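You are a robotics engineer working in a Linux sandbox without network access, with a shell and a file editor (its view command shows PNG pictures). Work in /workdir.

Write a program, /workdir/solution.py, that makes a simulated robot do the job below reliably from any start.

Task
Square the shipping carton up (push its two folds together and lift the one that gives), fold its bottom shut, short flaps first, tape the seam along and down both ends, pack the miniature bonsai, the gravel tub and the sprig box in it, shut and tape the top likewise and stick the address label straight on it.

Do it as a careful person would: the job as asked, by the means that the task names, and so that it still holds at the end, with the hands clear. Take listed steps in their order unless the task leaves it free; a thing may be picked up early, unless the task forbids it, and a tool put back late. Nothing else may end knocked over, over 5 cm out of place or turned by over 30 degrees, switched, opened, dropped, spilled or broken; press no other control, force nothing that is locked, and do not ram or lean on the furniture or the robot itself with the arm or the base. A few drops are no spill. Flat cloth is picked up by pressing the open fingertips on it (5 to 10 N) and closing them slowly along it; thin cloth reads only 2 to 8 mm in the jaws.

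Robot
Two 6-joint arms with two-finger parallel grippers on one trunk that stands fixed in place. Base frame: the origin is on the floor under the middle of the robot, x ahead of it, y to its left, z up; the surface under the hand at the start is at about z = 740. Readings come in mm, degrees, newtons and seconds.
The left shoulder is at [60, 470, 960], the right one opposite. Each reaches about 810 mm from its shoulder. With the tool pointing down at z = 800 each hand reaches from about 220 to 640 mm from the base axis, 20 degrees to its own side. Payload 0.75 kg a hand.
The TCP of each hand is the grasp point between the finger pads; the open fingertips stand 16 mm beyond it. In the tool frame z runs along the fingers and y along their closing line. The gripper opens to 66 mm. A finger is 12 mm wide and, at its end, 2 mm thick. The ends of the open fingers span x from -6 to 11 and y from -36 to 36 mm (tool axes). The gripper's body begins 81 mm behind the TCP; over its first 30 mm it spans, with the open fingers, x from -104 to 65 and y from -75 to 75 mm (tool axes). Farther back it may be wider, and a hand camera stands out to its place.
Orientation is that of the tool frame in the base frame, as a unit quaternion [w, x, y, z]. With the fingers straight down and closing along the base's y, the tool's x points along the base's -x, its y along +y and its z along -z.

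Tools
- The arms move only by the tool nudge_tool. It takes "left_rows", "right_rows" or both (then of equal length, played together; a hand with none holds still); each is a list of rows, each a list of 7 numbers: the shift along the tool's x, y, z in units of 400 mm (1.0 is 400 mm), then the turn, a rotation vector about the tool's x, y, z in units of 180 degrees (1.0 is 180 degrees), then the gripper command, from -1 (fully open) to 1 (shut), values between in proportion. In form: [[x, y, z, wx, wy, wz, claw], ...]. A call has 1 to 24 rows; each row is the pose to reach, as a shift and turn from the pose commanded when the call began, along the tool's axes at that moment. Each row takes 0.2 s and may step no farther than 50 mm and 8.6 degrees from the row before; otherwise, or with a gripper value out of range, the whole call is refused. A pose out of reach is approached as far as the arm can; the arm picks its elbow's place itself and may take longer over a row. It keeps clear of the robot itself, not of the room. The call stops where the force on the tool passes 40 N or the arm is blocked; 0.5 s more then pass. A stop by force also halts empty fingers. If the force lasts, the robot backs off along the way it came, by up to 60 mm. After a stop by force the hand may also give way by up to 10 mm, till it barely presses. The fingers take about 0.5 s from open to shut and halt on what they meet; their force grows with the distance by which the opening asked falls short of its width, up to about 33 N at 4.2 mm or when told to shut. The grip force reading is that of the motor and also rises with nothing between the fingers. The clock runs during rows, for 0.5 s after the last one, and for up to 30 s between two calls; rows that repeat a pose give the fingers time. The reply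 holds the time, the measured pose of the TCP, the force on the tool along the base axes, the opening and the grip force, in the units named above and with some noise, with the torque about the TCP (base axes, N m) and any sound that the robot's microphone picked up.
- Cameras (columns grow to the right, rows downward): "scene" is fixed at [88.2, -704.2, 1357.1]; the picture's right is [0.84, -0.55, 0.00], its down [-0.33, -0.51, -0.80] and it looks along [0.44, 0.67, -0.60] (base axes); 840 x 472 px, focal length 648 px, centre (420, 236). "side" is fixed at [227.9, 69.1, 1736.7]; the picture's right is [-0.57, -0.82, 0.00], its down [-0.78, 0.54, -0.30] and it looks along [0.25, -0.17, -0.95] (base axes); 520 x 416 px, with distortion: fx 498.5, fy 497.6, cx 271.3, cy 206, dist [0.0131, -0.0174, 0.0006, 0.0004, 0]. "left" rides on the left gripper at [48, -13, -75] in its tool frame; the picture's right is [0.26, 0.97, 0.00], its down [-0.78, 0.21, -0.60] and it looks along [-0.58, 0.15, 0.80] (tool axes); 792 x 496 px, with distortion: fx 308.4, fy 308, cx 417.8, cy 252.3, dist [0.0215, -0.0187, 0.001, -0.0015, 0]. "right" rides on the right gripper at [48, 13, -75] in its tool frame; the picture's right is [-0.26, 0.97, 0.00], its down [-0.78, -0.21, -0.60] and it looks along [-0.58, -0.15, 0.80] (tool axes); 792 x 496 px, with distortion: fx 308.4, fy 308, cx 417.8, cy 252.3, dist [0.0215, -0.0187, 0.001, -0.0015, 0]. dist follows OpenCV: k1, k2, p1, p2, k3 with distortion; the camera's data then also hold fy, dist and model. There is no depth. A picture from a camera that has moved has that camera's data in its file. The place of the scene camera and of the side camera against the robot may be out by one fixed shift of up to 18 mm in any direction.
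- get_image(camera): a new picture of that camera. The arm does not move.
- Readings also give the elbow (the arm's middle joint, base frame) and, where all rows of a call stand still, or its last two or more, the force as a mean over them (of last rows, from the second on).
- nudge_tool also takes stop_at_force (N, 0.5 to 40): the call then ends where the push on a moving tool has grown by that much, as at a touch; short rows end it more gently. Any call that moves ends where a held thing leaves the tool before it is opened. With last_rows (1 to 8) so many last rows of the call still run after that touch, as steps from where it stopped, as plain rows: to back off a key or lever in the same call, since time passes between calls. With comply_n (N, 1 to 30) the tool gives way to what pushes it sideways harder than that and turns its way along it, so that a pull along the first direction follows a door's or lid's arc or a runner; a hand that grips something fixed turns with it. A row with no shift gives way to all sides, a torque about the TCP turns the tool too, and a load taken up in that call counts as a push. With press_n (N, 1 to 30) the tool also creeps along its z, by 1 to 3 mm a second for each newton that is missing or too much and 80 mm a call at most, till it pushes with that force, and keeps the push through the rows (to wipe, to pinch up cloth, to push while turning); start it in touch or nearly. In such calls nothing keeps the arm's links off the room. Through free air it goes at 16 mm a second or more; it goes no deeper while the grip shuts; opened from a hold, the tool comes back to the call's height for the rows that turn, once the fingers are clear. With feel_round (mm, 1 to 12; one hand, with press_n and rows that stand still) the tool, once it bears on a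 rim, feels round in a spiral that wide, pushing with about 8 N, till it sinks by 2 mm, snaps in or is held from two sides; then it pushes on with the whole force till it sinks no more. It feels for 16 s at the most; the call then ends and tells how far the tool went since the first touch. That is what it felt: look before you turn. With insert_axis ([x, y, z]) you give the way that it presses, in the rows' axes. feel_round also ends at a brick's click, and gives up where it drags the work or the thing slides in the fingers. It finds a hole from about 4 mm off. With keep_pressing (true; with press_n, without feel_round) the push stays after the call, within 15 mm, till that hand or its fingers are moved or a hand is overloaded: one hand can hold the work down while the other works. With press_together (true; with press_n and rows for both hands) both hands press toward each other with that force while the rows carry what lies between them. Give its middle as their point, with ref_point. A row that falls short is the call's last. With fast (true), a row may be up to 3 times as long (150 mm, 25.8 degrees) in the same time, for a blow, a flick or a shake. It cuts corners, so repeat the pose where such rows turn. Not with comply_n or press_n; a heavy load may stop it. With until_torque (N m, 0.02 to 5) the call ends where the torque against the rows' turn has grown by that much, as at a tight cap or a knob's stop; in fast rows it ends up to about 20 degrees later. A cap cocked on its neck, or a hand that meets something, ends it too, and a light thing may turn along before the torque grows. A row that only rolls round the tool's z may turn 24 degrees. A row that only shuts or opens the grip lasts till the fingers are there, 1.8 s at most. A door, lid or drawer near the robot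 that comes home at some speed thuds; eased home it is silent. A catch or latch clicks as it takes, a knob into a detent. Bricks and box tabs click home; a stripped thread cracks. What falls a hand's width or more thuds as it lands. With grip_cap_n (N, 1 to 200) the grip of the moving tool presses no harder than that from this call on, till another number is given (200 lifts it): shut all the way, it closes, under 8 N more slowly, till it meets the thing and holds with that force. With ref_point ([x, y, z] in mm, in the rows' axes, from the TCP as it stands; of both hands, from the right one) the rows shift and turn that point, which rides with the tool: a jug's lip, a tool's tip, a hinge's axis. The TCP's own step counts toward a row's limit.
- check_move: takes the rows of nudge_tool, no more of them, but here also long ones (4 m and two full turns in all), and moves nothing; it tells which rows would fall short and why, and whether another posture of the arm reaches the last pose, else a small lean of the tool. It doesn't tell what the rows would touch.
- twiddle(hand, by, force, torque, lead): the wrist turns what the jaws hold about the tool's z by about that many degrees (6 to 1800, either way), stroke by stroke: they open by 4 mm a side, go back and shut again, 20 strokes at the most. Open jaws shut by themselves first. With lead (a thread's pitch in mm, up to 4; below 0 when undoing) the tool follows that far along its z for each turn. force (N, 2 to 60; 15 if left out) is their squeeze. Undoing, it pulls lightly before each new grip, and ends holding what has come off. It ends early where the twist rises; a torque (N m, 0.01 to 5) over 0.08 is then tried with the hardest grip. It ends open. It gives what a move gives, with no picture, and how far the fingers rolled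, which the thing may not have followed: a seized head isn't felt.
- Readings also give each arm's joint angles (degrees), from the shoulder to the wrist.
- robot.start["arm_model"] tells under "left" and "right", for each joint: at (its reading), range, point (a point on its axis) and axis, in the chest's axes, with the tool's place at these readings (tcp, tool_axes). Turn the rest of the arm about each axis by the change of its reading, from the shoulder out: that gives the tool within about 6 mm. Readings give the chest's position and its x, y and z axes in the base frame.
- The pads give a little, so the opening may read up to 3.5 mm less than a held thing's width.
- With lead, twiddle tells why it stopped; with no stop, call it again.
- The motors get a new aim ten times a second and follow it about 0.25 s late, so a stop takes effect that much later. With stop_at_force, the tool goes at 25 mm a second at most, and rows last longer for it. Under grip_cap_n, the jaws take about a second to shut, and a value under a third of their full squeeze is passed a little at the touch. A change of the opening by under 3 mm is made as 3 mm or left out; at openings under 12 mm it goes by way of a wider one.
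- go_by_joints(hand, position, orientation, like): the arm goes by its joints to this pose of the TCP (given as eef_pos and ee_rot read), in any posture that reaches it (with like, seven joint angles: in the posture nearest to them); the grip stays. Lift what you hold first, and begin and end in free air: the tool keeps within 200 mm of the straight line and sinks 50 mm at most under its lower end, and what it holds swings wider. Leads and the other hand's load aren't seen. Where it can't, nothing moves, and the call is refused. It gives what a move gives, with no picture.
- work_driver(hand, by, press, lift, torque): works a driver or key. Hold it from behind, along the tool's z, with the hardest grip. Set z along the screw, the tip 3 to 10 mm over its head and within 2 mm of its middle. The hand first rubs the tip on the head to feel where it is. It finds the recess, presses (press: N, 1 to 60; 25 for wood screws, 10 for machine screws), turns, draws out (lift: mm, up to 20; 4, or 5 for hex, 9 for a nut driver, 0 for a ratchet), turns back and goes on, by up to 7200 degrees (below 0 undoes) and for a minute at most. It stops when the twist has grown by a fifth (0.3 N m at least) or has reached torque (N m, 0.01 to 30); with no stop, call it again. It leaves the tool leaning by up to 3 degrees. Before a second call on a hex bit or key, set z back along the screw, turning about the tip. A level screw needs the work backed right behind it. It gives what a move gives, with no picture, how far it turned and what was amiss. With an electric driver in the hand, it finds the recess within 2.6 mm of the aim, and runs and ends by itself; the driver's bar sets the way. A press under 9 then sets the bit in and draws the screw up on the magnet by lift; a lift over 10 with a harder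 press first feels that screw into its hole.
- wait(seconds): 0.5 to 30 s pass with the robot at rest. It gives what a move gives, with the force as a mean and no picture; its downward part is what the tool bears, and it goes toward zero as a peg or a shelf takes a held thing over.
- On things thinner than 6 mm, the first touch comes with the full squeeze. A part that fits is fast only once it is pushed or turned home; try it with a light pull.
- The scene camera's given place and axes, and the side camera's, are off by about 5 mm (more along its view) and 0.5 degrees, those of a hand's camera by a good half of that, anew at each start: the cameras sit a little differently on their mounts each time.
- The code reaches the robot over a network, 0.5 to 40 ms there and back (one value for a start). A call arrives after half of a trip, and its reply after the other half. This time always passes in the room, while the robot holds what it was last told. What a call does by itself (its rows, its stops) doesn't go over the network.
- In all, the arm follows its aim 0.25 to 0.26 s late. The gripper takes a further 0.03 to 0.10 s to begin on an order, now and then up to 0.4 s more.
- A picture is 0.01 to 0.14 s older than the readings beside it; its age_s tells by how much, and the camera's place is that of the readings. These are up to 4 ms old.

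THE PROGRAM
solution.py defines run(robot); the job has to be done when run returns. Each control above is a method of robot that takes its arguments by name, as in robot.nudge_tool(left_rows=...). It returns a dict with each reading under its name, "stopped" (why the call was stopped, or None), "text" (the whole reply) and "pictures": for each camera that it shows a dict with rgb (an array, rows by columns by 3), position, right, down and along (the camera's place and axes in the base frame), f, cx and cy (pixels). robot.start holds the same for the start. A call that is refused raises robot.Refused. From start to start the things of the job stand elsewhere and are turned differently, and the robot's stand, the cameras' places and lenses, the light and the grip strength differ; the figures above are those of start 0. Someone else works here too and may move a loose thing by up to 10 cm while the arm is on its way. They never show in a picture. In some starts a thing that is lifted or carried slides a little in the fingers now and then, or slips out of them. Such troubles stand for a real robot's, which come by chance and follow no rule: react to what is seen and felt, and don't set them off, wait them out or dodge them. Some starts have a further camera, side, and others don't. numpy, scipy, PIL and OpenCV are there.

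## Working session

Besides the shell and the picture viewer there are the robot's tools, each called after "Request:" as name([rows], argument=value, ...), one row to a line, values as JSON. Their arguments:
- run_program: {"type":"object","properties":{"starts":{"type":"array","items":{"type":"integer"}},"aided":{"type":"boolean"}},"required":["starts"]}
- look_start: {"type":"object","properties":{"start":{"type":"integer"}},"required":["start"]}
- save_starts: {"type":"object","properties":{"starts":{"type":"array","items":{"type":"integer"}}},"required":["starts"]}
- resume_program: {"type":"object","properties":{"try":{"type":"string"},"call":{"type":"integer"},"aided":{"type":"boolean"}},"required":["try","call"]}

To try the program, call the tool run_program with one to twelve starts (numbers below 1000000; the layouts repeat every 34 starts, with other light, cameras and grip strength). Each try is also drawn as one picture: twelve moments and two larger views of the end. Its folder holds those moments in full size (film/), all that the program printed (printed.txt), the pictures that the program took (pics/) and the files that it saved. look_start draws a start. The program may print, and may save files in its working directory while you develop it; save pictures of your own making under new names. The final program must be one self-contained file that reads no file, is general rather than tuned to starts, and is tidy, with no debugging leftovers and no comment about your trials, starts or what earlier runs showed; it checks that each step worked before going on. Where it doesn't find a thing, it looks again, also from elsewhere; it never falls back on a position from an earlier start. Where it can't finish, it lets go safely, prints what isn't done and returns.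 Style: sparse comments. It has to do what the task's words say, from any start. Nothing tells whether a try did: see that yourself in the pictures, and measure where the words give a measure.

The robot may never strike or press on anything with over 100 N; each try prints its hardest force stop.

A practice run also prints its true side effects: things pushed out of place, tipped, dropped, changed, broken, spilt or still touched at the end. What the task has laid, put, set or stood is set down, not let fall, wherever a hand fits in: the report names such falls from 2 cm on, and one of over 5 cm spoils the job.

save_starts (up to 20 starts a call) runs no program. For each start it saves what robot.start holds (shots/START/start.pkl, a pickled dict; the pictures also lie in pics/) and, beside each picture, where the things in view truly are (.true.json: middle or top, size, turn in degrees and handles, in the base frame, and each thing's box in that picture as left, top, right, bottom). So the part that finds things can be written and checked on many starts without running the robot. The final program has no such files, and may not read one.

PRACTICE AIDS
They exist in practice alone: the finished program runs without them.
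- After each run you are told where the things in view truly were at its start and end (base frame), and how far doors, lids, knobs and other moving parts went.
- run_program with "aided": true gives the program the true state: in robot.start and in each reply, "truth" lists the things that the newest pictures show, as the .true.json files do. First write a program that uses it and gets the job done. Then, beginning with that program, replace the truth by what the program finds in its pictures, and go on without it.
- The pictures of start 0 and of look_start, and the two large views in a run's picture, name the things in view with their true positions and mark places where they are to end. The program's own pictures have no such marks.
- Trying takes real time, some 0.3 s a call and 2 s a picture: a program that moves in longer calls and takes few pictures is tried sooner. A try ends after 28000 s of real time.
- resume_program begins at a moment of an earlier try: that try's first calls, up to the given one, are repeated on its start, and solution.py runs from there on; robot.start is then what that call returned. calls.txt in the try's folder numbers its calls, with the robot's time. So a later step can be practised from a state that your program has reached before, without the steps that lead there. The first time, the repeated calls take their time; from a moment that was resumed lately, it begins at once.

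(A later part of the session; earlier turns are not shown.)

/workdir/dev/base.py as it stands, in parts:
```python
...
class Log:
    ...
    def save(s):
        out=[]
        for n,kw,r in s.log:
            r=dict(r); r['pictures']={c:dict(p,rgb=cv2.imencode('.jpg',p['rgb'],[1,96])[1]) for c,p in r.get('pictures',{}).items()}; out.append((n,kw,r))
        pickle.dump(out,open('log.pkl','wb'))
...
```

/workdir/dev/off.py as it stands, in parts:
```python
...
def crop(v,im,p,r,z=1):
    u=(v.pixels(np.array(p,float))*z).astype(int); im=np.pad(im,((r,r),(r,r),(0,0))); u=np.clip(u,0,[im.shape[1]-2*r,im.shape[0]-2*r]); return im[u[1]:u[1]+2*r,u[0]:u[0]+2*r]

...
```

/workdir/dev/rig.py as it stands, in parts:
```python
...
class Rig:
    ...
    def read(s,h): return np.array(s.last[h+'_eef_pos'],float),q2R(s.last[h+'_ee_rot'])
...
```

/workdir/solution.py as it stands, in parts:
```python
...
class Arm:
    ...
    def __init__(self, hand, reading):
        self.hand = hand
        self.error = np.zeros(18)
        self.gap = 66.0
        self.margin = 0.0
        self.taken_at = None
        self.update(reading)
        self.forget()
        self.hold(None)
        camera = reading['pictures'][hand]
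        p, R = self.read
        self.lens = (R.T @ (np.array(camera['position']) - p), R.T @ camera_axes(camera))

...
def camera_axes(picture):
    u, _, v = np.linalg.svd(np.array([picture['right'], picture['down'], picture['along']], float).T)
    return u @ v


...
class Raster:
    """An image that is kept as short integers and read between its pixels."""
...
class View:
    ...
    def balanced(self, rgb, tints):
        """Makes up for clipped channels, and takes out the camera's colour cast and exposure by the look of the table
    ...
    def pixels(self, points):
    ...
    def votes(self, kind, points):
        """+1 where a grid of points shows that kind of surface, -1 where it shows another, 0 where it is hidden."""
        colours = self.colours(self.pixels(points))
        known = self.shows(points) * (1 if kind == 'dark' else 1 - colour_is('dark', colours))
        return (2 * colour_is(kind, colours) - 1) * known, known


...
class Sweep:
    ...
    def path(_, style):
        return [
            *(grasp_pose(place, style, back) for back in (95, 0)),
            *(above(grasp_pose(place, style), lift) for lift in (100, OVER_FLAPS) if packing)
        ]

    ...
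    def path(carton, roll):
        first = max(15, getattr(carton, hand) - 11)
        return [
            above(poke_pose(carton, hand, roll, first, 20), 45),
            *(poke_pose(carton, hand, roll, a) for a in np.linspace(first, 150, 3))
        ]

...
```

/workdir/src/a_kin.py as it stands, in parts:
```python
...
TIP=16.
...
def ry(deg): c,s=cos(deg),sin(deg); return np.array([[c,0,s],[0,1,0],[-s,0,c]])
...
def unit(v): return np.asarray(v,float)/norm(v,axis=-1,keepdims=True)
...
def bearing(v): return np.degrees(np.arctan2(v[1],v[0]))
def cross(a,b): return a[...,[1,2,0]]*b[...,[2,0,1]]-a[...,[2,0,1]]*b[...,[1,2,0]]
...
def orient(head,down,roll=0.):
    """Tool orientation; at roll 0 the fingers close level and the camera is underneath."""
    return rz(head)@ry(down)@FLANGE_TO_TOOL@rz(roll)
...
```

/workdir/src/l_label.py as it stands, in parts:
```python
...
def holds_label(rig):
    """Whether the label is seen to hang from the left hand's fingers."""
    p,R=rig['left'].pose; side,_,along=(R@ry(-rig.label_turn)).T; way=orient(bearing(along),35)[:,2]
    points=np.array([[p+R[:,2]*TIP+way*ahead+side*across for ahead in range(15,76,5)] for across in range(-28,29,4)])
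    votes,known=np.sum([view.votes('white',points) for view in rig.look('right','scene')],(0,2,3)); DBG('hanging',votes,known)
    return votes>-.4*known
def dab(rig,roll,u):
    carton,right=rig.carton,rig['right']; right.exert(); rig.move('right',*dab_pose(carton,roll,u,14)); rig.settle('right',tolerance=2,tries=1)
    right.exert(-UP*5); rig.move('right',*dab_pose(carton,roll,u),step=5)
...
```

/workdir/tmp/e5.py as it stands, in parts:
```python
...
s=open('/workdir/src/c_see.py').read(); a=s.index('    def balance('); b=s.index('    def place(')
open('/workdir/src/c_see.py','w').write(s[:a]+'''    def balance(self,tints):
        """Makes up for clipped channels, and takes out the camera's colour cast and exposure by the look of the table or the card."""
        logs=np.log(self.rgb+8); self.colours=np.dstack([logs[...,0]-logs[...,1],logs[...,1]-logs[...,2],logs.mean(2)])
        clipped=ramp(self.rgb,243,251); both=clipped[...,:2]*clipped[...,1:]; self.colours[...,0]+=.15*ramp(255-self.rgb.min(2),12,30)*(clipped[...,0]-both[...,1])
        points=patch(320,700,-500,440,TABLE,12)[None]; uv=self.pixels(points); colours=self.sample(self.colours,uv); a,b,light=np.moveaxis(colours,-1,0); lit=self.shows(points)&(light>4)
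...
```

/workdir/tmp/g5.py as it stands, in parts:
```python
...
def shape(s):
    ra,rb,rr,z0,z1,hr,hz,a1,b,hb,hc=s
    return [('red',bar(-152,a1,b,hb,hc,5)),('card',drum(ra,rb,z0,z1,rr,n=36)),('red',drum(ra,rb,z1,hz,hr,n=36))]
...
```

```bash
cd /workdir && grep -l "label is not in the hand" runs/*/printed.txt | tail -20; grep -h "hanging" runs/*/printed.txt | tail -40 | tr '\n' ';'; ls tmp/*.py | tr '\n' ' '
```

```text
runs/147_start314/printed.txt
tmp/a1.py tmp/a2.py tmp/a3.py tmp/an1.py tmp/an2.py tmp/an3.py tmp/an4.py tmp/at.py tmp/b1.py tmp/bench.py tmp/c.py tmp/c1.py tmp/cls.py tmp/col.py tmp/cov2.py tmp/cover.py tmp/dims.py tmp/e1.py tmp/e2.py tmp/e3.py tmp/e4.py tmp/e5.py tmp/ed.py tmp/edges.py tmp/ends.py tmp/f.py tmp/fd.py tmp/fe.py tmp/final.py tmp/fr2.py tmp/fr3.py tmp/fric.py tmp/fs.py tmp/g1.py tmp/g2.py tmp/g3.py tmp/g4.py tmp/g5.py tmp/g6.py tmp/g7.py tmp/gt.py tmp/h1.py tmp/hist.py tmp/hull.py tmp/l31.py tmp/l32.py tmp/land.py tmp/land2.py tmp/land3.py tmp/lay.py tmp/lays.py tmp/le.py tmp/lf.py tmp/lg.py tmp/mkx.py tmp/mont.py tmp/o1.py tmp/o2.py tmp/o3.py tmp/o4.py tmp/o5.py tmp/o6.py tmp/oor.py tmp/ov.py tmp/p60.py tmp/p63.py tmp/pl1.py tmp/pl2.py tmp/pl3.py tmp/pl4.py tmp/q1.py tmp/q2.py tmp/q3.py tmp/q4.py tmp/q5.py tmp/r1.py tmp/s1.py tmp/s2.py tmp/s3.py tmp/s4.py tmp/slip.py tmp/slips.py tmp/stiff.py tmp/sub.py tmp/t1.py tmp/t2.py tmp/t3.py tmp/t4.py tmp/t5.py tmp/t6.py tmp/t7.py tmp/t8.py tmp/t9.py tmp/tab.py tmp/trunk2.py tmp/trunk3.py tmp/trunk4.py tmp/trunk5.py tmp/trunk_fit.py tmp/v.py tmp/w1.py tmp/w2.py tmp/w3.py tmp/w4.py tmp/w5.py tmp/x_drag.py tmp/x_edge.py tmp/x_lay.py tmp/x_rec.py tmp/x_rec2.py tmp/x_trunk.py 
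```

```bash
cd /workdir && cat > tmp/hl.py <<'E'
import sys,glob,json,re,pickle,os,numpy as np,cv2
from PIL import Image
from types import SimpleNamespace as NS
sys.path.insert(0,'/workdir'); import solution as S
from solution import *
def load(path):
    d=json.load(open(path[:-4]+'.json')); d['rgb']=np.array(Image.open(path).convert('RGB')); return d
class V(View):
    def __init__(s,name,picture,tints):
        s.name=name; s.screens=(); s.p,s.R=np.array(picture['position'],float),camera_axes(picture)
        s.focal=np.array([picture['f'],picture.get('fy',picture['f'])]); s.centre=np.array([picture['cx'],picture['cy']])-.5
        s.dist=np.array(picture.get('dist',[0]*5),float); s.size=np.array(picture['rgb'].shape[1::-1]); s.balls=np.zeros((0,4))
        rgb=cv2.GaussianBlur(picture['rgb'].astype(np.float32),(0,0),.7); s.rgb=Raster(rgb); s.colours=Raster(s.balanced(rgb,tints))
LP=np.array([48,-13,-75.]); LR=camera_axes(dict(right=[.26,.97,0],down=[-.78,.21,-.6],along=[-.58,.15,.8]))
tiles=[]
for d in sorted(glob.glob('runs/14[137]_start*')):
    pics=sorted((int(os.path.basename(p).split('_')[0]),os.path.basename(p)[:-4].split('_')[1],p) for p in glob.glob(d+'/pics/*.png'))
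    names=[p[1] for p in pics]; ks=[k for k in range(len(pics)-4) if names[k:k+5]==['scene','left','right','right','scene'] ]
    calls=[l.split() for l in open(d+'/calls.txt')]
    ks=[k for k in ks if np.abs(np.array(json.load(open(pics[k+2][2][:-4]+'.json'))['position'])-json.load(open(pics[k+3][2][:-4]+'.json'))['position']).max()<3 and abs(json.load(open(pics[k+1][2][:-4]+'.json'))['right'][2])>.7]
    if not ks: print(d,'none'); continue
    k=ks[-1]; L=load(pics[k+1][2]); R=camera_axes(L)@LR.T; p=np.array(L['position'])-R@LP
    tints={}
    for q in pics[:12]: 
        if q[1]!='side': V(q[1],load(q[2]),tints)
    out=[]
    views=[V(n,load(pics[k+j][2]),tints) for j,n in((3,'right'),(4,'scene'))]
    best=None
    for turn in(0,30,-15,15,-30):
        side,_,along=(R@ry(-turn)).T
        if best is None or abs(side[2])<best[0]: best=(abs(side[2]),turn)
    turn=best[1]; side,_,along=(R@ry(-turn)).T
    way=orient(bearing(along),35)[:,2]
    points=np.array([[p+R[:,2]*TIP+way*ahead+side*across for ahead in range(15,76,5)] for across in range(-28,29,4)])
    for v in views:
        a,b=np.sum(v.votes('white',points),(1,2)); out.append('%s %4d/%3d face %.2f'%(v.name,a,b,abs(np.cross(way,side)@unit(points[7,6]-v.p))))
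        im=np.array(Image.open(pics[k+3+views.index(v)][2]).convert('RGB')); uv=v.pixels(points).reshape(-1,2)
        for u in uv: cv2.circle(im,tuple(int(x) for x in u),1,(255,0,255),-1)
        c=uv.mean(0).astype(int); w=150 if v.name=='right' else 60
        t=Image.fromarray(im).crop((c[0]-w,c[1]-w,c[0]+w,c[1]+w)).resize((160,160)); t=np.array(t); cv2.putText(t,d[-3:],(2,14),0,.5,(255,0,0),2); tiles.append(t)
    print(d,turn,*out,sep=' | ')
while len(tiles)%12: tiles.append(tiles[0]*0)
Image.fromarray(np.vstack([np.hstack(tiles[i:i+12]) for i in range(0,len(tiles),12)])).save('tmp/m3.png')
E
time python3 tmp/hl.py; grep -n "def arm_balls" -B6 -A10 src/a_kin.py | cut -c1-260; grep -n "def approach" -A14 src/e_plan.py | cut -c1-260
```

```text
runs/141_start282 | 15 | right   74/107 face 0.83 | scene -104/121 face 0.13
runs/141_start283 none
runs/141_start284 | -15 | right   44/ 54 face 0.81 | scene   13/195 face 0.87
runs/141_start285 | 0 | right  169/186 face 0.82 | scene  153/195 face 0.24
runs/141_start286 | -15 | right   89/141 face 0.83 | scene   53/190 face 0.94
runs/141_start287 | 15 | right   66/130 face 0.72 | scene    0/  0 face 0.83
runs/141_start288 | 0 | right   42/ 66 face 0.82 | scene -122/176 face 0.73
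runs/141_start289 | 0 | right  135/185 face 0.84 | scene  -20/195 face 0.79
runs/141_start290 | 15 | right  151/191 face 0.79 | scene  174/195 face 0.68
runs/141_start291 | 0 | right  104/143 face 0.83 | scene  111/170 face 0.80
runs/141_start292 | 0 | right   72/157 face 0.84 | scene -192/195 face 0.18
runs/141_start293 | 15 | right  137/193 face 0.80 | scene  108/195 face 0.50
runs/143_start294 | 0 | right  156/195 face 0.84 | scene  -79/ 99 face 1.00
runs/143_start295 | 15 | right  102/176 face 0.78 | scene  162/195 face 0.71
runs/143_start296 | 0 | right  130/165 face 0.83 | scene   52/ 95 face 0.84
runs/143_start297 | -15 | right   81/106 face 0.81 | scene  107/195 face 0.94
runs/143_start300 | 0 | right  183/195 face 0.82 | scene  118/134 face 0.79
runs/143_start301 | 15 | right  100/186 face 0.78 | scene  143/192 face 0.78
runs/143_start302 | 0 | right  125/144 face 0.82 | scene  106/168 face 0.74
runs/143_start303 none
runs/143_start304 | 0 | right  143/192 face 0.83 | scene   82/ 89 face 0.88
runs/143_start305 | -15 | right   12/ 25 face 0.73 | scene -112/195 face 0.94
runs/143_start306 | 0 | right  111/153 face 0.85 | scene   53/195 face 0.69
runs/143_start307 | -15 | right  132/178 face 0.82 | scene   54/195 face 0.88
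runs/147_start308 | 0 | right   88/154 face 0.82 | scene  169/195 face 0.69
runs/147_start309 | 15 | right  136/186 face 0.80 | scene   29/ 90 face 0.64
runs/147_start310 | 0 | right  101/167 face 0.81 | scene  153/195 face 0.62
runs/147_start311 | 0 | right  137/193 face 0.83 | scene   56/ 97 face 0.74
runs/147_start312 | 0 | right  134/174 face 0.83 | scene   13/ 53 face 0.24
runs/147_start313 | 0 | right  114/182 face 0.84 | scene  120/187 face 0.80
runs/147_start314 | 0 | right  139/194 face 0.81 | scene -157/157 face 0.04
runs/147_start315 | 15 | right  136/180 face 0.79 | scene  156/178 face 0.25
runs/147_start316 | 15 | right   60/ 99 face 0.85 | scene  -17/ 17 face 0.02
runs/147_start317 | -15 | right   72/108 face 0.81 | scene   72/163 face 0.96
runs/147_start318 | -15 | right   47/ 56 face 0.81 | scene  122/145 face 0.07
runs/147_start319 | 0 | right  142/181 face 0.83 | scene -154/195 face 0.01
87-def hand_balls(hand,gap):
88-    """Spheres (x, y, z, radius) that cover the gripper, in tool axes."""
89-    fingers=[(0,s*(gap/2+y),z,r) for s in(-1,1) for y,z,r in((1,12,6),(4,0,11),(8,-18,17),(12,-40,24),(12,-62,26))]
90-    rail=[(x,y,-85,18) for x in(-17,17) for y in(-60,-30,0,30,60)]+[(-15,y,-113,16) for y in(-60,60)]
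91-    body=[(-5,0,-115,42),(0,0,-160,42),(0,0,-200,45),(-90,0,-113,35),(-55,0,-110,25),(50,13*SIDE[hand],-85,25)]
92-    return np.array(fingers+rail+body,float)
93:def arm_balls(hand,Q,gap,load=()):
94-    elbow,wrist,p,R=chains(hand,np.atleast_2d(Q)); balls=np.vstack([hand_balls(hand,gap),*load]); t=np.linspace(0,.85,5)[:,None]
95-    centres=[p[:,None]+balls[:,:3]@R.transpose(0,2,1),elbow[:,None]+(wrist-elbow)[:,None]*t,shoulder(hand)+(elbow-shoulder(hand))[:,None]*t[2:]]
96-    return np.concatenate(centres,1),np.r_[balls[:,3],[40]*5,[50]*3]
97-def spare(hand,Q,margin=0.):
98-    """Least room to the joint limits, the wrist's singularity, full stretch and the robot's trunk."""
99-    Q=np.atleast_2d(Q); centres,radii=arm_balls(hand,Q,66); stretch=norm(chains(hand,Q)[1]-shoulder(hand),axis=1).max()
100-    trunk=(np.maximum(centres[...,0]-174,centres[...,2]-846)-radii).min()+3-margin
101-    lean=np.abs(Q[:,4:5])*np.c_[cos(Q[:,3]),sin(Q[:,3])]; bend=norm(np.linspace(lean,np.vstack([lean[1:],lean[-1]]),6),axis=-1)
102-    return min((Q-Q_LOW).min(),(Q_HIGH-Q).min(),bend.min()-10,(592-stretch)*.7,trunk)
103-def postures(hand,path,margin=0.):
65:def approach(rig,*moves):
66-    """Brings the hands to the start of their moves and looks again. Returns the carton and each move's style."""
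67-    for attempt in range(5):
68-        before=rig.carton; styles=[move.best(rig,before)[1] for move in moves]
69-        for move,style in zip(moves,styles): go(rig,move.hand,move.path(before,style),move.gap,move is moves[0])
70-        rig.settle(*(move.hand for move in moves),tolerance=2.5,tries=1)
71-        try: track(rig,(),place=3,shear=2)
72-        except Trouble:
73-            if attempt<2: track(rig); continue
74-        if apart(before,rig.carton)<30: return rig.carton,*styles
75-    raise Trouble('the carton does not stay in one place')
76-def close_in(rig,hand,name,plan,path_of,gap):
77-    """Brings a hand before a thing and looks again until it is seen to stay there. Returns its place and what plan made of it."""
78-    confirmed=False
79-    for _ in range(5):
real	0m34.172s
user	0m30.975s
sys	0m1.834s
```

View /workdir/tmp/m3.png

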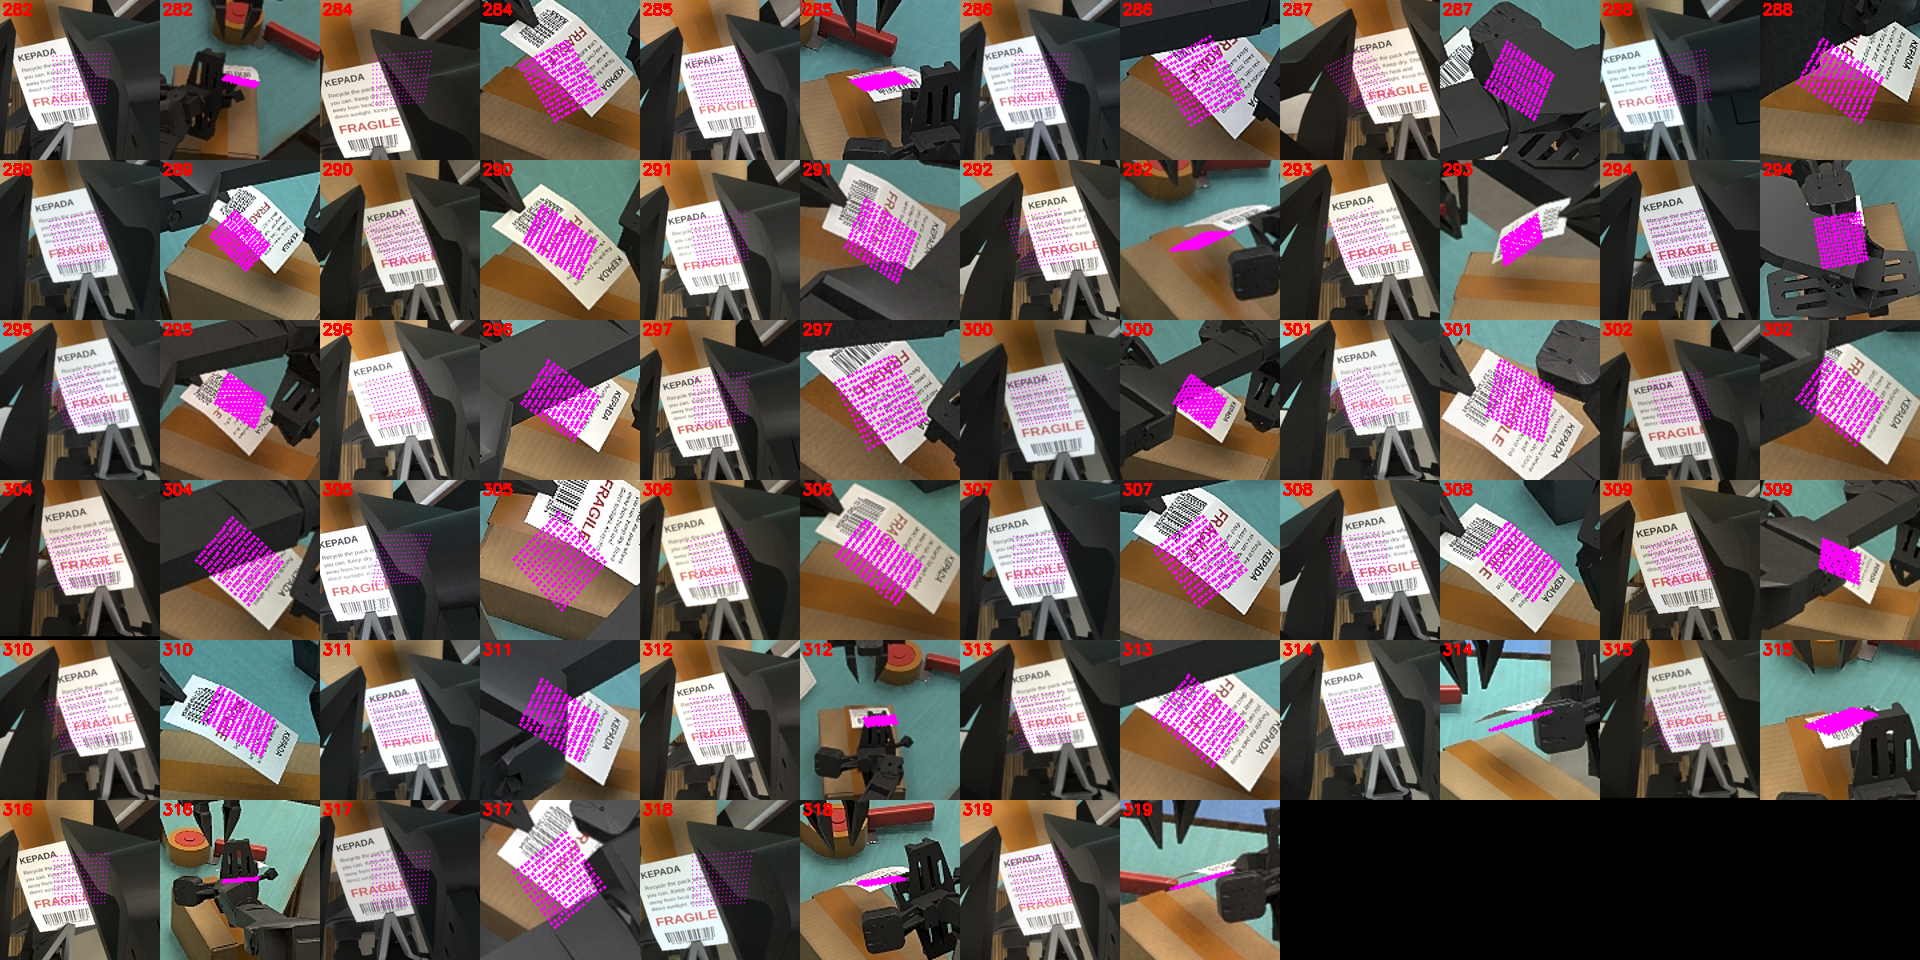

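```bash
cd /workdir && python3 - <<'E'
p='src/l_label.py'; s=open(p).read()
old=s[s.index("    votes,known=np.sum([view.votes('white',points)"):s.index("def dab(rig")]
new="""    views=rig.look('right','scene')
    for view in views: view.balls=view.balls[:0]
    return any(votes>-.4*known for votes,known in(np.sum(view.votes('white',points),(1,2)) for view in views))
"""
s=s.replace(old,new).replace('"""Whether the label is seen to hang from the left hand\'s fingers."""','"""Whether a camera sees the label hang from the left hand. One view is enough: the other may show it edge on."""')
open(p,'w').write(s)
E
./bf; diff solution.py bak/final_147.py; cat > tmp/hl2.py <<'E'
src=open('tmp/hl.py').read().split('tiles=[]')[0]; exec(src)
d='runs/147_start314/pics/'; L=load(d+'1046_left.png'); R=camera_axes(L)@LR.T; p=np.array(L['position'])-R@LP
class Rg(dict):
    label_turn=0
    def look(s,*names): return [V('right',load(d+s.r),{}),V('scene',load(d+s.s),{})]
g=Rg(left=NS(pose=(p,R))); g.r,g.s='1048_right.png','1049_scene.png'; print('held',holds_label(g))
g.r,g.s='1064_right.png','1098_scene.png'; print('not held',holds_label(g))
E
python3 tmp/hl2.py; cp solution.py bak/final_148.py; cp -r src bak/src_148
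```

```text
unused in module BOARD
unused in module FLAP
unused in module TOP
3716 lines 143448 bytes
3495c3495
<     """Whether a camera sees the label hang from the left hand. One view is enough: the other may show it edge on."""
---
>     """Whether the label is seen to hang from the left hand's fingers."""
3505,3508c3505,3506
<     views = rig.look('right', 'scene')
<     for view in views:
<         view.balls = view.balls[:0]
<     return any(votes > -0.4 * known for votes, known in (np.sum(view.votes('white', points), (1, 2)) for view in views))
---
>     votes, known = np.sum([view.votes('white', points) for view in rig.look('right', 'scene')], (0, 2, 3))
>     return votes > -0.4 * known
held True
not held False
```

Request:
run_program(starts=[314,320,321,322,323,324,325,326,327,328,329,330])

```text
start 314: the program ran to its end; ended at 1326 s after 1052 calls; force stops 0; side effects: none; picture: runs/148_start314/film.png
truly, at the start (base frame, mm): shipping carton middle [420.0, -167.0, 742.0], turned -91.0 degrees; miniature bonsai middle [497.0, 27.0, 783.0], turned -38.0 degrees; shipping carton inside top [371.0, -167.0, 818.0], turned -91.0 degrees; gravel tub middle [311.0, -4.0, 771.0], turned -116.0 degrees; sprig box middle [421.0, 232.0, 757.0], turned 98.0 degrees; address label middle [531.0, 196.0, 815.0], turned -62.0 degrees; shipping carton left bottom flap middle [331.0, -131.0, 748.0], turned to 0.0 degrees (shut 90.0, open 0.0); shipping carton left wall middle [421.0, -132.0, 748.0], turned to 2.0 degrees (shut 90.0, open 0.0); label feeder middle [554.0, 209.0, 777.0], turned -62.0 degrees; shipping carton front bottom flap middle [327.0, -166.0, 742.0], turned to 0.0 degrees (shut 90.0, open 0.0); shipping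 carton left top flap middle [511.0, -133.0, 748.0], turned to 0.0 degrees (shut 90.0, open 0.0); shipping carton back bottom flap middle [325.0, -316.0, 751.0], turned to 0.0 degrees (shut 90.0, open 0.0); shipping carton back wall middle [419.0, -317.0, 751.0], turned to 178.0 degrees (shut 90.0, open 0.0); shipping carton front top flap middle [514.0, -169.0, 742.0], turned to 0.0 degrees (shut 90.0, open 0.0); shipping carton back top flap middle [513.0, -318.0, 751.0], turned to 0.0 degrees (shut 90.0, open 0.0)
truly, at the end (base frame, mm): shipping carton middle [440.0, -153.0, 797.0], turned -50.0 degrees; miniature bonsai middle [392.0, -211.0, 788.0], turned 147.0 degrees; shipping carton inside top [381.0, -203.0, 748.0], turned -50.0 degrees; gravel tub middle [434.0, -262.0, 778.0], turned 66.0 degrees; sprig box middle [343.0, -160.0, 765.0], turned -51.0 degrees; address label middle [365.0, -215.0, 855.0], turned -140.0 degrees; shipping carton back top flap middle [353.0, -229.0, 853.0], turned to 90.3 degrees (shut 90.0, open 0.0); shipping carton right top flap middle [429.0, -259.0, 849.0], turned to 90.0 degrees (shut 90.0, open 0.0); shipping carton back wall middle [324.0, -254.0, 797.0], turned to 90.5 degrees (shut 90.0, open 0.0); shipping carton right wall middle [454.0, -288.0, 797.0], turned to 89.5 degrees (shut 90.0, open 0.0); shipping carton front top flap middle [411.0, -178.0, 853.0], turned to 90.2 degrees (shut 90.0, open 0.0); shipping carton left top flap middle [334.0, -147.0, 849.0], turned to 90.0 degrees (shut 90.0, open 0.0); shipping carton back bottom flap middle [353.0, -229.0, 742.0], turned to 90.0 degrees (shut 90.0, open 0.0); shipping carton left wall middle [309.0, -118.0, 797.0], turned to 89.5 degrees (shut 90.0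, open 0.0); shipping carton front bottom flap middle [411.0, -178.0, 742.0], turned to 90.0 degrees (shut 90.0, open 0.0); shipping carton left bottom flap middle [334.0, -147.0, 745.0], turned to 89.7 degrees (shut 90.0, open 0.0)
truly, parts that move: shipping carton left bottom flap turns from 90 (shut) to 0 (open) degrees: 0 at the start, 0 to 141.6 on the way, 89.7 at the end; shipping carton left wall turns from 90 (shut) to 0 (open) degrees: 2 at the start, 2 to 135 on the way, 89.5 at the end; shipping carton front bottom flap turns from 90 (shut) to 0 (open) degrees: 0 at the start, -3.1 to 90.3 on the way, 90 at the end; shipping carton left top flap turns from 90 (shut) to 0 (open) degrees: 0 at the start, 0 to 140.9 on the way, 90 at the end; shipping carton back bottom flap turns from 90 (shut) to 0 (open) degrees: 0 at the start, -5.7 to 90.3 on the way, 90 at the end; shipping carton back wall turns from 90 (shut) to 0 (open) degrees: 178 at the start, 45 to 178 on the way, 90.5 at the end; shipping carton front top flap turns from 90 (shut) to 0 (open) degrees: 0 at the start, -44.6 to 90.3 on the way, 90.2 at the end; shipping carton back top flap turns from 90 (shut) to 0 (open) degrees: 0 at the start, -45.3 to 90.3 on the way, 90.3 at the end
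Trouble in the step "make room for the carton": the sprig box has slipped out
The carton is packed, taped and labelled.

start 320: the program ran to its end; ended at 1284 s after 1038 calls; force stops 0; side effects: none; picture: runs/148_start320/film.png
truly, at the start (base frame, mm): shipping carton middle [476.0, -144.0, 742.0], turned -72.0 degrees; miniature bonsai middle [618.0, -74.0, 783.0], turned 148.0 degrees; shipping carton inside top [429.0, -159.0, 818.0], turned -72.0 degrees; gravel tub middle [438.0, 86.0, 771.0], turned 44.0 degrees; sprig box middle [326.0, 23.0, 757.0], turned -81.0 degrees; address label middle [595.0, 84.0, 815.0], turned -74.0 degrees; shipping carton left bottom flap middle [380.0, -139.0, 748.0], turned to 0.0 degrees (shut 90.0, open 0.0); shipping carton left wall middle [465.0, -110.0, 748.0], turned to 2.0 degrees (shut 90.0, open 0.0); shipping carton back bottom flap middle [434.0, -316.0, 751.0], turned to 0.0 degrees (shut 90.0, open 0.0); shipping carton front bottom flap middle [387.0, -173.0, 742.0], turned to 0.0 degrees (shut 90.0, open 0.0); shipping carton left top flap middle [550.0, -82.0, 748.0], turned to 0.0 degrees (shut 90.0, open 0.0); label feeder middle [620.0, 91.0, 777.0], turned -74.0 degrees; shipping carton right bottom flap middle [449.0, -348.0, 744.0], turned to -0.0 degrees (shut 90.0, open 0.0); shipping carton back wall middle [523.0, -286.0, 751.0], turned to 178.0 degrees (shut 90.0, open 0.0); shipping carton front top flap middle [565.0, -114.0, 742.0], turned to 0.0 degrees (shut 90.0, open 0.0); shipping carton right wall middle [534.0, -320.0, 744.0], turned to 2.0 degrees (shut 90.0, open 0.0)
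truly, at the end (base frame, mm): miniature bonsai middle [385.0, -180.0, 788.0], turned -26.0 degrees; gravel tub middle [424.0, -225.0, 778.0], turned -145.0 degrees; sprig box middle [332.0, -124.0, 765.0], turned -50.0 degrees; address label middle [355.0, -184.0, 855.0], turned -139.0 degrees; shipping carton right top flap middle [422.0, -225.0, 849.0], turned to 90.0 degrees (shut 90.0, open 0.0); shipping carton back top flap middle [345.0, -196.0, 853.0], turned to 90.3 degrees (shut 90.0, open 0.0); shipping carton back wall middle [316.0, -221.0, 797.0], turned to 90.6 degrees (shut 90.0, open 0.0); shipping carton right wall middle [448.0, -254.0, 797.0], turned to 89.4 degrees (shut 90.0, open 0.0); shipping carton front top flap middle [402.0, -144.0, 853.0], turned to 90.2 degrees (shut 90.0, open 0.0); red tape gun middle [486.0, -570.0, 769.0], turned 25.0 degrees; shipping carton left top flap middle [325.0, -114.0, 849.0], turned to 90.0 degrees (shut 90.0, open 0.0); shipping carton back bottom flap middle [345.0, -196.0, 742.0], turned to 90.0 degrees (shut 90.0, open 0.0); shipping carton front bottom flap middle [402.0, -144.0, 742.0], turned to 90.0 degrees (shut 90.0, open 0.0); shipping carton left wall middle [299.0, -86.0, 797.0], turned to 89.4 degrees (shut 90.0, open 0.0); shipping carton left bottom flap middle [325.0, -114.0, 745.0], turned to 89.7 degrees (shut 90.0, open 0.0)
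truly, parts that move: shipping carton left bottom flap turns from 90 (shut) to 0 (open) degrees: 0 at the start, 0 to 140.8 on the way, 89.7 at the end; shipping carton left wall turns from 90 (shut) to 0 (open) degrees: 2 at the start, 2 to 135 on the way, 89.4 at the end; shipping carton back bottom flap turns from 90 (shut) to 0 (open) degrees: 0 at the start, -5 to 90.3 on the way, 90 at the end; shipping carton front bottom flap turns from 90 (shut) to 0 (open) degrees: 0 at the start, -3.8 to 90.3 on the way, 90 at the end; shipping carton left top flap turns from 90 (shut) to 0 (open) degrees: 0 at the start, 0 to 141.2 on the way, 90 at the end; shipping carton right bottom flap turns from 90 (shut) to 0 (open) degrees: -0 at the start, -4.5 to 141.5 on the way, 89.7 at the end; shipping carton back wall turns from 90 (shut) to 0 (open) degrees: 178 at the start, 45 to 178 on the way, 90.6 at the end; shipping carton front top flap turns from 90 (shut) to 0 (open) degrees: 0 at the start, -45.1 to 90.3 on the way, 90.2 at the end
The carton is packed, taped and labelled.

start 321: the program ran to its end; ended at 1281 s after 1062 calls; force stops 0; side effects: none; picture: runs/148_start321/film.png
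truly, at the start (base frame, mm): shipping carton middle [394.0, -117.0, 742.0], turned -85.0 degrees; miniature bonsai middle [432.0, 63.0, 783.0], turned 2.0 degrees; shipping carton inside top [345.0, -122.0, 818.0], turned -85.0 degrees; gravel tub middle [539.0, 153.0, 771.0], turned -123.0 degrees; sprig box middle [383.0, 191.0, 757.0], turned 101.0 degrees; address label middle [660.0, 99.0, 815.0], turned -98.0 degrees; shipping carton back wall middle [407.0, -267.0, 751.0], turned to 178.0 degrees (shut 90.0, open 0.0); shipping carton back bottom flap middle [314.0, -275.0, 751.0], turned to 0.0 degrees (shut 90.0, open 0.0); shipping carton right wall middle [410.0, -302.0, 744.0], turned to 2.0 degrees (shut 90.0, open 0.0); shipping carton right bottom flap middle [321.0, -309.0, 744.0], turned to -0.0 degrees (shut 90.0, open 0.0); shipping carton front bottom flap middle [301.0, -126.0, 742.0], turned to 0.0 degrees (shut 90.0, open 0.0); shipping carton left wall middle [391.0, -82.0, 748.0], turned to 2.0 degrees (shut 90.0, open 0.0); shipping carton left bottom flap middle [301.0, -90.0, 748.0], turned to 0.0 degrees (shut 90.0, open 0.0); shipping carton back top flap middle [501.0, -258.0, 751.0], turned to 0.0 degrees (shut 90.0, open 0.0); shipping carton right top flap middle [500.0, -294.0, 744.0], turned to -0.0 degrees (shut 90.0, open 0.0); shipping carton front top flap middle [488.0, -109.0, 742.0], turned to 0.0 degrees (shut 90.0, open 0.0)
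truly, at the end (base frame, mm): shipping carton middle [441.0, -149.0, 797.0], turned -48.0 degrees; miniature bonsai middle [394.0, -210.0, 788.0], turned 175.0 degrees; shipping carton inside top [384.0, -201.0, 748.0], turned -48.0 degrees; gravel tub middle [438.0, -259.0, 778.0], turned -38.0 degrees; sprig box middle [343.0, -156.0, 765.0], turned 129.0 degrees; address label middle [369.0, -215.0, 855.0], turned -138.0 degrees; shipping carton back top flap middle [357.0, -228.0, 853.0], turned to 90.3 degrees (shut 90.0, open 0.0); shipping carton right top flap middle [434.0, -256.0, 849.0], turned to 90.0 degrees (shut 90.0, open 0.0); shipping carton back wall middle [328.0, -254.0, 797.0], turned to 90.6 degrees (shut 90.0, open 0.0); shipping carton right wall middle [460.0, -285.0, 797.0], turned to 89.4 degrees (shut 90.0, open 0.0); shipping carton front top flap middle [413.0, -175.0, 853.0], turned to 90.2 degrees (shut 90.0, open 0.0); shipping carton left top flap middle [336.0, -147.0, 849.0], turned to 90.0 degrees (shut 90.0, open 0.0); red tape gun middle [509.0, -500.0, 769.0], turned -6.0 degrees; shipping carton back bottom flap middle [357.0, -228.0, 742.0], turned to 90.0 degrees (shut 90.0, open 0.0); shipping carton left wall middle [310.0, -119.0, 797.0], turned to 89.4 degrees (shut 90.0, open 0.0); shipping carton front bottom flap middle [413.0, -175.0, 742.0], turned to 90.0 degrees (shut 90.0, open 0.0)
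truly, parts that move: shipping carton back wall turns from 90 (shut) to 0 (open) degrees: 178 at the start, 45.7 to 178 on the way, 90.6 at the end; shipping carton back bottom flap turns from 90 (shut) to 0 (open) degrees: 0 at the start, -6.2 to 90.3 on the way, 90 at the end; shipping carton right wall turns from 90 (shut) to 0 (open) degrees: 2 at the start, 2 to 134.3 on the way, 89.4 at the end; shipping carton right bottom flap turns from 90 (shut) to 0 (open) degrees: -0 at the start, -3.1 to 141.2 on the way, 89.7 at the end; shipping carton front bottom flap turns from 90 (shut) to 0 (open) degrees: 0 at the start, -4.5 to 90.3 on the way, 90 at the end; shipping carton left wall turns from 90 (shut) to 0 (open) degrees: 2 at the start, 2 to 134.3 on the way, 89.4 at the end; shipping carton left bottom flap turns from 90 (shut) to 0 (open) degrees: 0 at the start, 0 to 141 on the way, 89.7 at the end; shipping carton back top flap turns from 90 (shut) to 0 (open) degrees: 0 at the start, -45.3 to 90.3 on the way, 90.3 at the end
The carton is packed, taped and labelled.

start 322: the program ran to its end; ended at 1759 s after 1348 calls; force stops 0; side effects: none; picture: runs/148_start322/film.png
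truly, at the start (base frame, mm): shipping carton middle [483.0, -194.0, 742.0], turned -93.0 degrees; miniature bonsai middle [435.0, 8.0, 783.0], turned -175.0 degrees; shipping carton inside top [434.0, -192.0, 818.0], turned -93.0 degrees; gravel tub middle [527.0, 232.0, 771.0], turned -67.0 degrees; sprig box middle [350.0, 42.0, 757.0], turned 79.0 degrees; address label middle [572.0, 60.0, 815.0], turned -103.0 degrees; shipping carton left bottom flap middle [395.0, -155.0, 748.0], turned to 0.0 degrees (shut 90.0, open 0.0); shipping carton front bottom flap middle [389.0, -190.0, 742.0], turned to 0.0 degrees (shut 90.0, open 0.0); shipping carton back bottom flap middle [382.0, -340.0, 751.0], turned to 0.0 degrees (shut 90.0, open 0.0); shipping carton left wall middle [485.0, -159.0, 748.0], turned to 2.0 degrees (shut 90.0, open 0.0); label feeder middle [597.0, 54.0, 777.0], turned -103.0 degrees; shipping carton right bottom flap middle [385.0, -375.0, 744.0], turned to -0.0 degrees (shut 90.0, open 0.0); shipping carton back wall middle [476.0, -344.0, 751.0], turned to 178.0 degrees (shut 90.0, open 0.0); shipping carton left top flap middle [575.0, -164.0, 748.0], turned to 0.0 degrees (shut 90.0, open 0.0); shipping carton right wall middle [475.0, -380.0, 744.0], turned to 2.0 degrees (shut 90.0, open 0.0); shipping carton front top flap middle [577.0, -199.0, 742.0], turned to 0.0 degrees (shut 90.0, open 0.0)
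truly, at the end (base frame, mm): miniature bonsai middle [393.0, -121.0, 786.0], turned 18.0 degrees; shipping carton inside top [386.0, -112.0, 748.0], turned -46.0 degrees; gravel tub middle [444.0, -169.0, 778.0], turned 34.0 degrees; sprig box middle [342.0, -70.0, 765.0], turned 133.0 degrees; address label middle [371.0, -128.0, 855.0], turned -136.0 degrees; shipping carton right top flap middle [437.0, -167.0, 849.0], turned to 90.0 degrees (shut 90.0, open 0.0); shipping carton back top flap middle [359.0, -140.0, 853.0], turned to 90.3 degrees (shut 90.0, open 0.0); shipping carton back wall middle [331.0, -166.0, 797.0], turned to 90.7 degrees (shut 90.0, open 0.0); shipping carton right wall middle [463.0, -194.0, 797.0], turned to 89.3 degrees (shut 90.0, open 0.0); shipping carton front top flap middle [414.0, -86.0, 853.0], turned to 90.2 degrees (shut 90.0, open 0.0); red tape gun middle [576.0, -554.0, 769.0], turned 19.0 degrees; shipping carton back bottom flap middle [359.0, -140.0, 742.0], turned to 90.0 degrees (shut 90.0, open 0.0); shipping carton left top flap middle [336.0, -59.0, 849.0], turned to 90.0 degrees (shut 90.0, open 0.0); shipping carton front bottom flap middle [414.0, -86.0, 742.0], turned to 90.0 degrees (shut 90.0, open 0.0)
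truly, parts that move: shipping carton left bottom flap turns from 90 (shut) to 0 (open) degrees: 0 at the start, 0 to 141.1 on the way, 89.7 at the end; shipping carton front bottom flap turns from 90 (shut) to 0 (open) degrees: 0 at the start, -3.9 to 90.3 on the way, 90 at the end; shipping carton back bottom flap turns from 90 (shut) to 0 (open) degrees: 0 at the start, -4.7 to 90.3 on the way, 90 at the end; shipping carton left wall turns from 90 (shut) to 0 (open) degrees: 2 at the start, 2 to 135 on the way, 89.3 at the end; shipping carton right bottom flap turns from 90 (shut) to 0 (open) degrees: -0 at the start, -0.4 to 141.2 on the way, 89.7 at the end; shipping carton back wall turns from 90 (shut) to 0 (open) degrees: 178 at the start, 45 to 178 on the way, 90.7 at the end; shipping carton left top flap turns from 90 (shut) to 0 (open) degrees: 0 at the start, 0 to 141.5 on the way, 90 at the end; shipping carton right wall turns from 90 (shut) to 0 (open) degrees: 2 at the start, 2 to 135 on the way, 89.3 at the end
Trouble in the step "tape the bottom": the tape gun does not sit in the hand
Trouble in the step "pack the gravel tub": stopped in row 7 (left hand): the held thing left the tool; the commanded pose is now the measured one
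Trouble in the step "put the tape gun back again": stopped in row 14 (right hand): the held thing left the tool; the commanded pose is now the measured one
The carton is packed, taped and labelled.

start 323: the program ran to its end; ended at 1256 s after 1034 calls; force stops 0; side effects: none; picture: runs/148_start323/film.png
truly, at the start (base frame, mm): shipping carton middle [447.0, -138.0, 742.0], turned -84.0 degrees; miniature bonsai middle [419.0, 225.0, 783.0], turned -153.0 degrees; shipping carton inside top [398.0, -143.0, 818.0], turned -84.0 degrees; gravel tub middle [459.0, 75.0, 771.0], turned 81.0 degrees; sprig box middle [342.0, 60.0, 757.0], turned -38.0 degrees; address label middle [575.0, 218.0, 815.0], turned -86.0 degrees; shipping carton left bottom flap middle [354.0, -112.0, 748.0], turned to 0.0 degrees (shut 90.0, open 0.0); shipping carton front bottom flap middle [354.0, -148.0, 742.0], turned to 0.0 degrees (shut 90.0, open 0.0); shipping carton left wall middle [444.0, -104.0, 748.0], turned to 2.0 degrees (shut 90.0, open 0.0); shipping carton back bottom flap middle [369.0, -297.0, 751.0], turned to 0.0 degrees (shut 90.0, open 0.0); label feeder middle [601.0, 219.0, 777.0], turned -86.0 degrees; shipping carton right bottom flap middle [376.0, -332.0, 744.0], turned to -0.0 degrees (shut 90.0, open 0.0); shipping carton back wall middle [462.0, -288.0, 751.0], turned to 178.0 degrees (shut 90.0, open 0.0); shipping carton left top flap middle [533.0, -95.0, 748.0], turned to 0.0 degrees (shut 90.0, open 0.0); shipping carton right wall middle [466.0, -323.0, 744.0], turned to 2.0 degrees (shut 90.0, open 0.0); shipping carton front top flap middle [541.0, -129.0, 742.0], turned to 0.0 degrees (shut 90.0, open 0.0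)
truly, at the end (base frame, mm): shipping carton inside top [373.0, -172.0, 748.0], turned -49.0 degrees; gravel tub middle [427.0, -230.0, 778.0], turned -176.0 degrees; sprig box middle [333.0, -129.0, 765.0], turned -49.0 degrees; address label middle [357.0, -185.0, 855.0], turned -139.0 degrees; shipping carton right top flap middle [422.0, -228.0, 849.0], turned to 90.0 degrees (shut 90.0, open 0.0); shipping carton back top flap middle [345.0, -199.0, 853.0], turned to 90.3 degrees (shut 90.0, open 0.0); shipping carton back wall middle [317.0, -224.0, 797.0], turned to 90.7 degrees (shut 90.0, open 0.0); shipping carton right wall middle [448.0, -257.0, 797.0], turned to 89.3 degrees (shut 90.0, open 0.0); red tape gun middle [485.0, -538.0, 769.0], turned -10.0 degrees; shipping carton front top flap middle [402.0, -147.0, 853.0], turned to 90.2 degrees (shut 90.0, open 0.0); shipping carton left top flap middle [326.0, -117.0, 849.0], turned to 90.0 degrees (shut 90.0, open 0.0); shipping carton back bottom flap middle [345.0, -199.0, 742.0], turned to 90.0 degrees (shut 90.0, open 0.0); shipping carton front bottom flap middle [402.0, -147.0, 742.0], turned to 90.0 degrees (shut 90.0, open 0.0); shipping carton left wall middle [300.0, -89.0, 797.0], turned to 89.3 degrees (shut 90.0, open 0.0); label feeder middle [601.0, 219.0, 777.0], turned -86.0 degrees; shipping carton left bottom flap middle [326.0, -117.0, 745.0], turned to 89.7 degrees (shut 90.0, open 0.0)
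truly, parts that move: shipping carton left bottom flap turns from 90 (shut) to 0 (open) degrees: 0 at the start, 0 to 141.3 on the way, 89.7 at the end; shipping carton front bottom flap turns from 90 (shut) to 0 (open) degrees: 0 at the start, -4.1 to 90.3 on the way, 90 at the end; shipping carton left wall turns from 90 (shut) to 0 (open) degrees: 2 at the start, 2 to 135 on the way, 89.3 at the end; shipping carton back bottom flap turns from 90 (shut) to 0 (open) degrees: 0 at the start, -4.9 to 90.3 on the way, 90 at the end; shipping carton right bottom flap turns from 90 (shut) to 0 (open) degrees: -0 at the start, -0.5 to 141 on the way, 89.7 at the end; shipping carton back wall turns from 90 (shut) to 0 (open) degrees: 178 at the start, 45 to 178 on the way, 90.7 at the end; shipping carton left top flap turns from 90 (shut) to 0 (open) degrees: 0 at the start, 0 to 141 on the way, 90 at the end; shipping carton right wall turns from 90 (shut) to 0 (open) degrees: 2 at the start, 2 to 135 on the way, 89.3 at the end
The carton is packed, taped and labelled.

start 324: the program ran to its end; ended at 1234 s after 1030 calls; force stops 0; side effects: none; picture: runs/148_start324/film.png
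truly, at the start (base frame, mm): shipping carton middle [408.0, -123.0, 742.0], turned -68.0 degrees; miniature bonsai middle [354.0, 69.0, 783.0], turned -130.0 degrees; shipping carton inside top [362.0, -141.0, 818.0], turned -68.0 degrees; gravel tub middle [439.0, 98.0, 771.0], turned 11.0 degrees; sprig box middle [338.0, 218.0, 757.0], turned -15.0 degrees; address label middle [605.0, 147.0, 815.0], turned -89.0 degrees; shipping carton left bottom flap middle [312.0, -124.0, 748.0], turned to 0.0 degrees (shut 90.0, open 0.0); shipping carton front bottom flap middle [321.0, -158.0, 742.0], turned to 0.0 degrees (shut 90.0, open 0.0); shipping carton left wall middle [395.0, -90.0, 748.0], turned to 2.0 degrees (shut 90.0, open 0.0); shipping carton back bottom flap middle [376.0, -297.0, 751.0], turned to 0.0 degrees (shut 90.0, open 0.0); shipping carton left top flap middle [479.0, -57.0, 748.0], turned to 0.0 degrees (shut 90.0, open 0.0); shipping carton front top flap middle [495.0, -88.0, 742.0], turned to 0.0 degrees (shut 90.0, open 0.0); shipping carton back wall middle [463.0, -262.0, 751.0], turned to 178.0 degrees (shut 90.0, open 0.0); shipping carton back top flap middle [551.0, -228.0, 751.0], turned to 0.0 degrees (shut 90.0, open 0.0)
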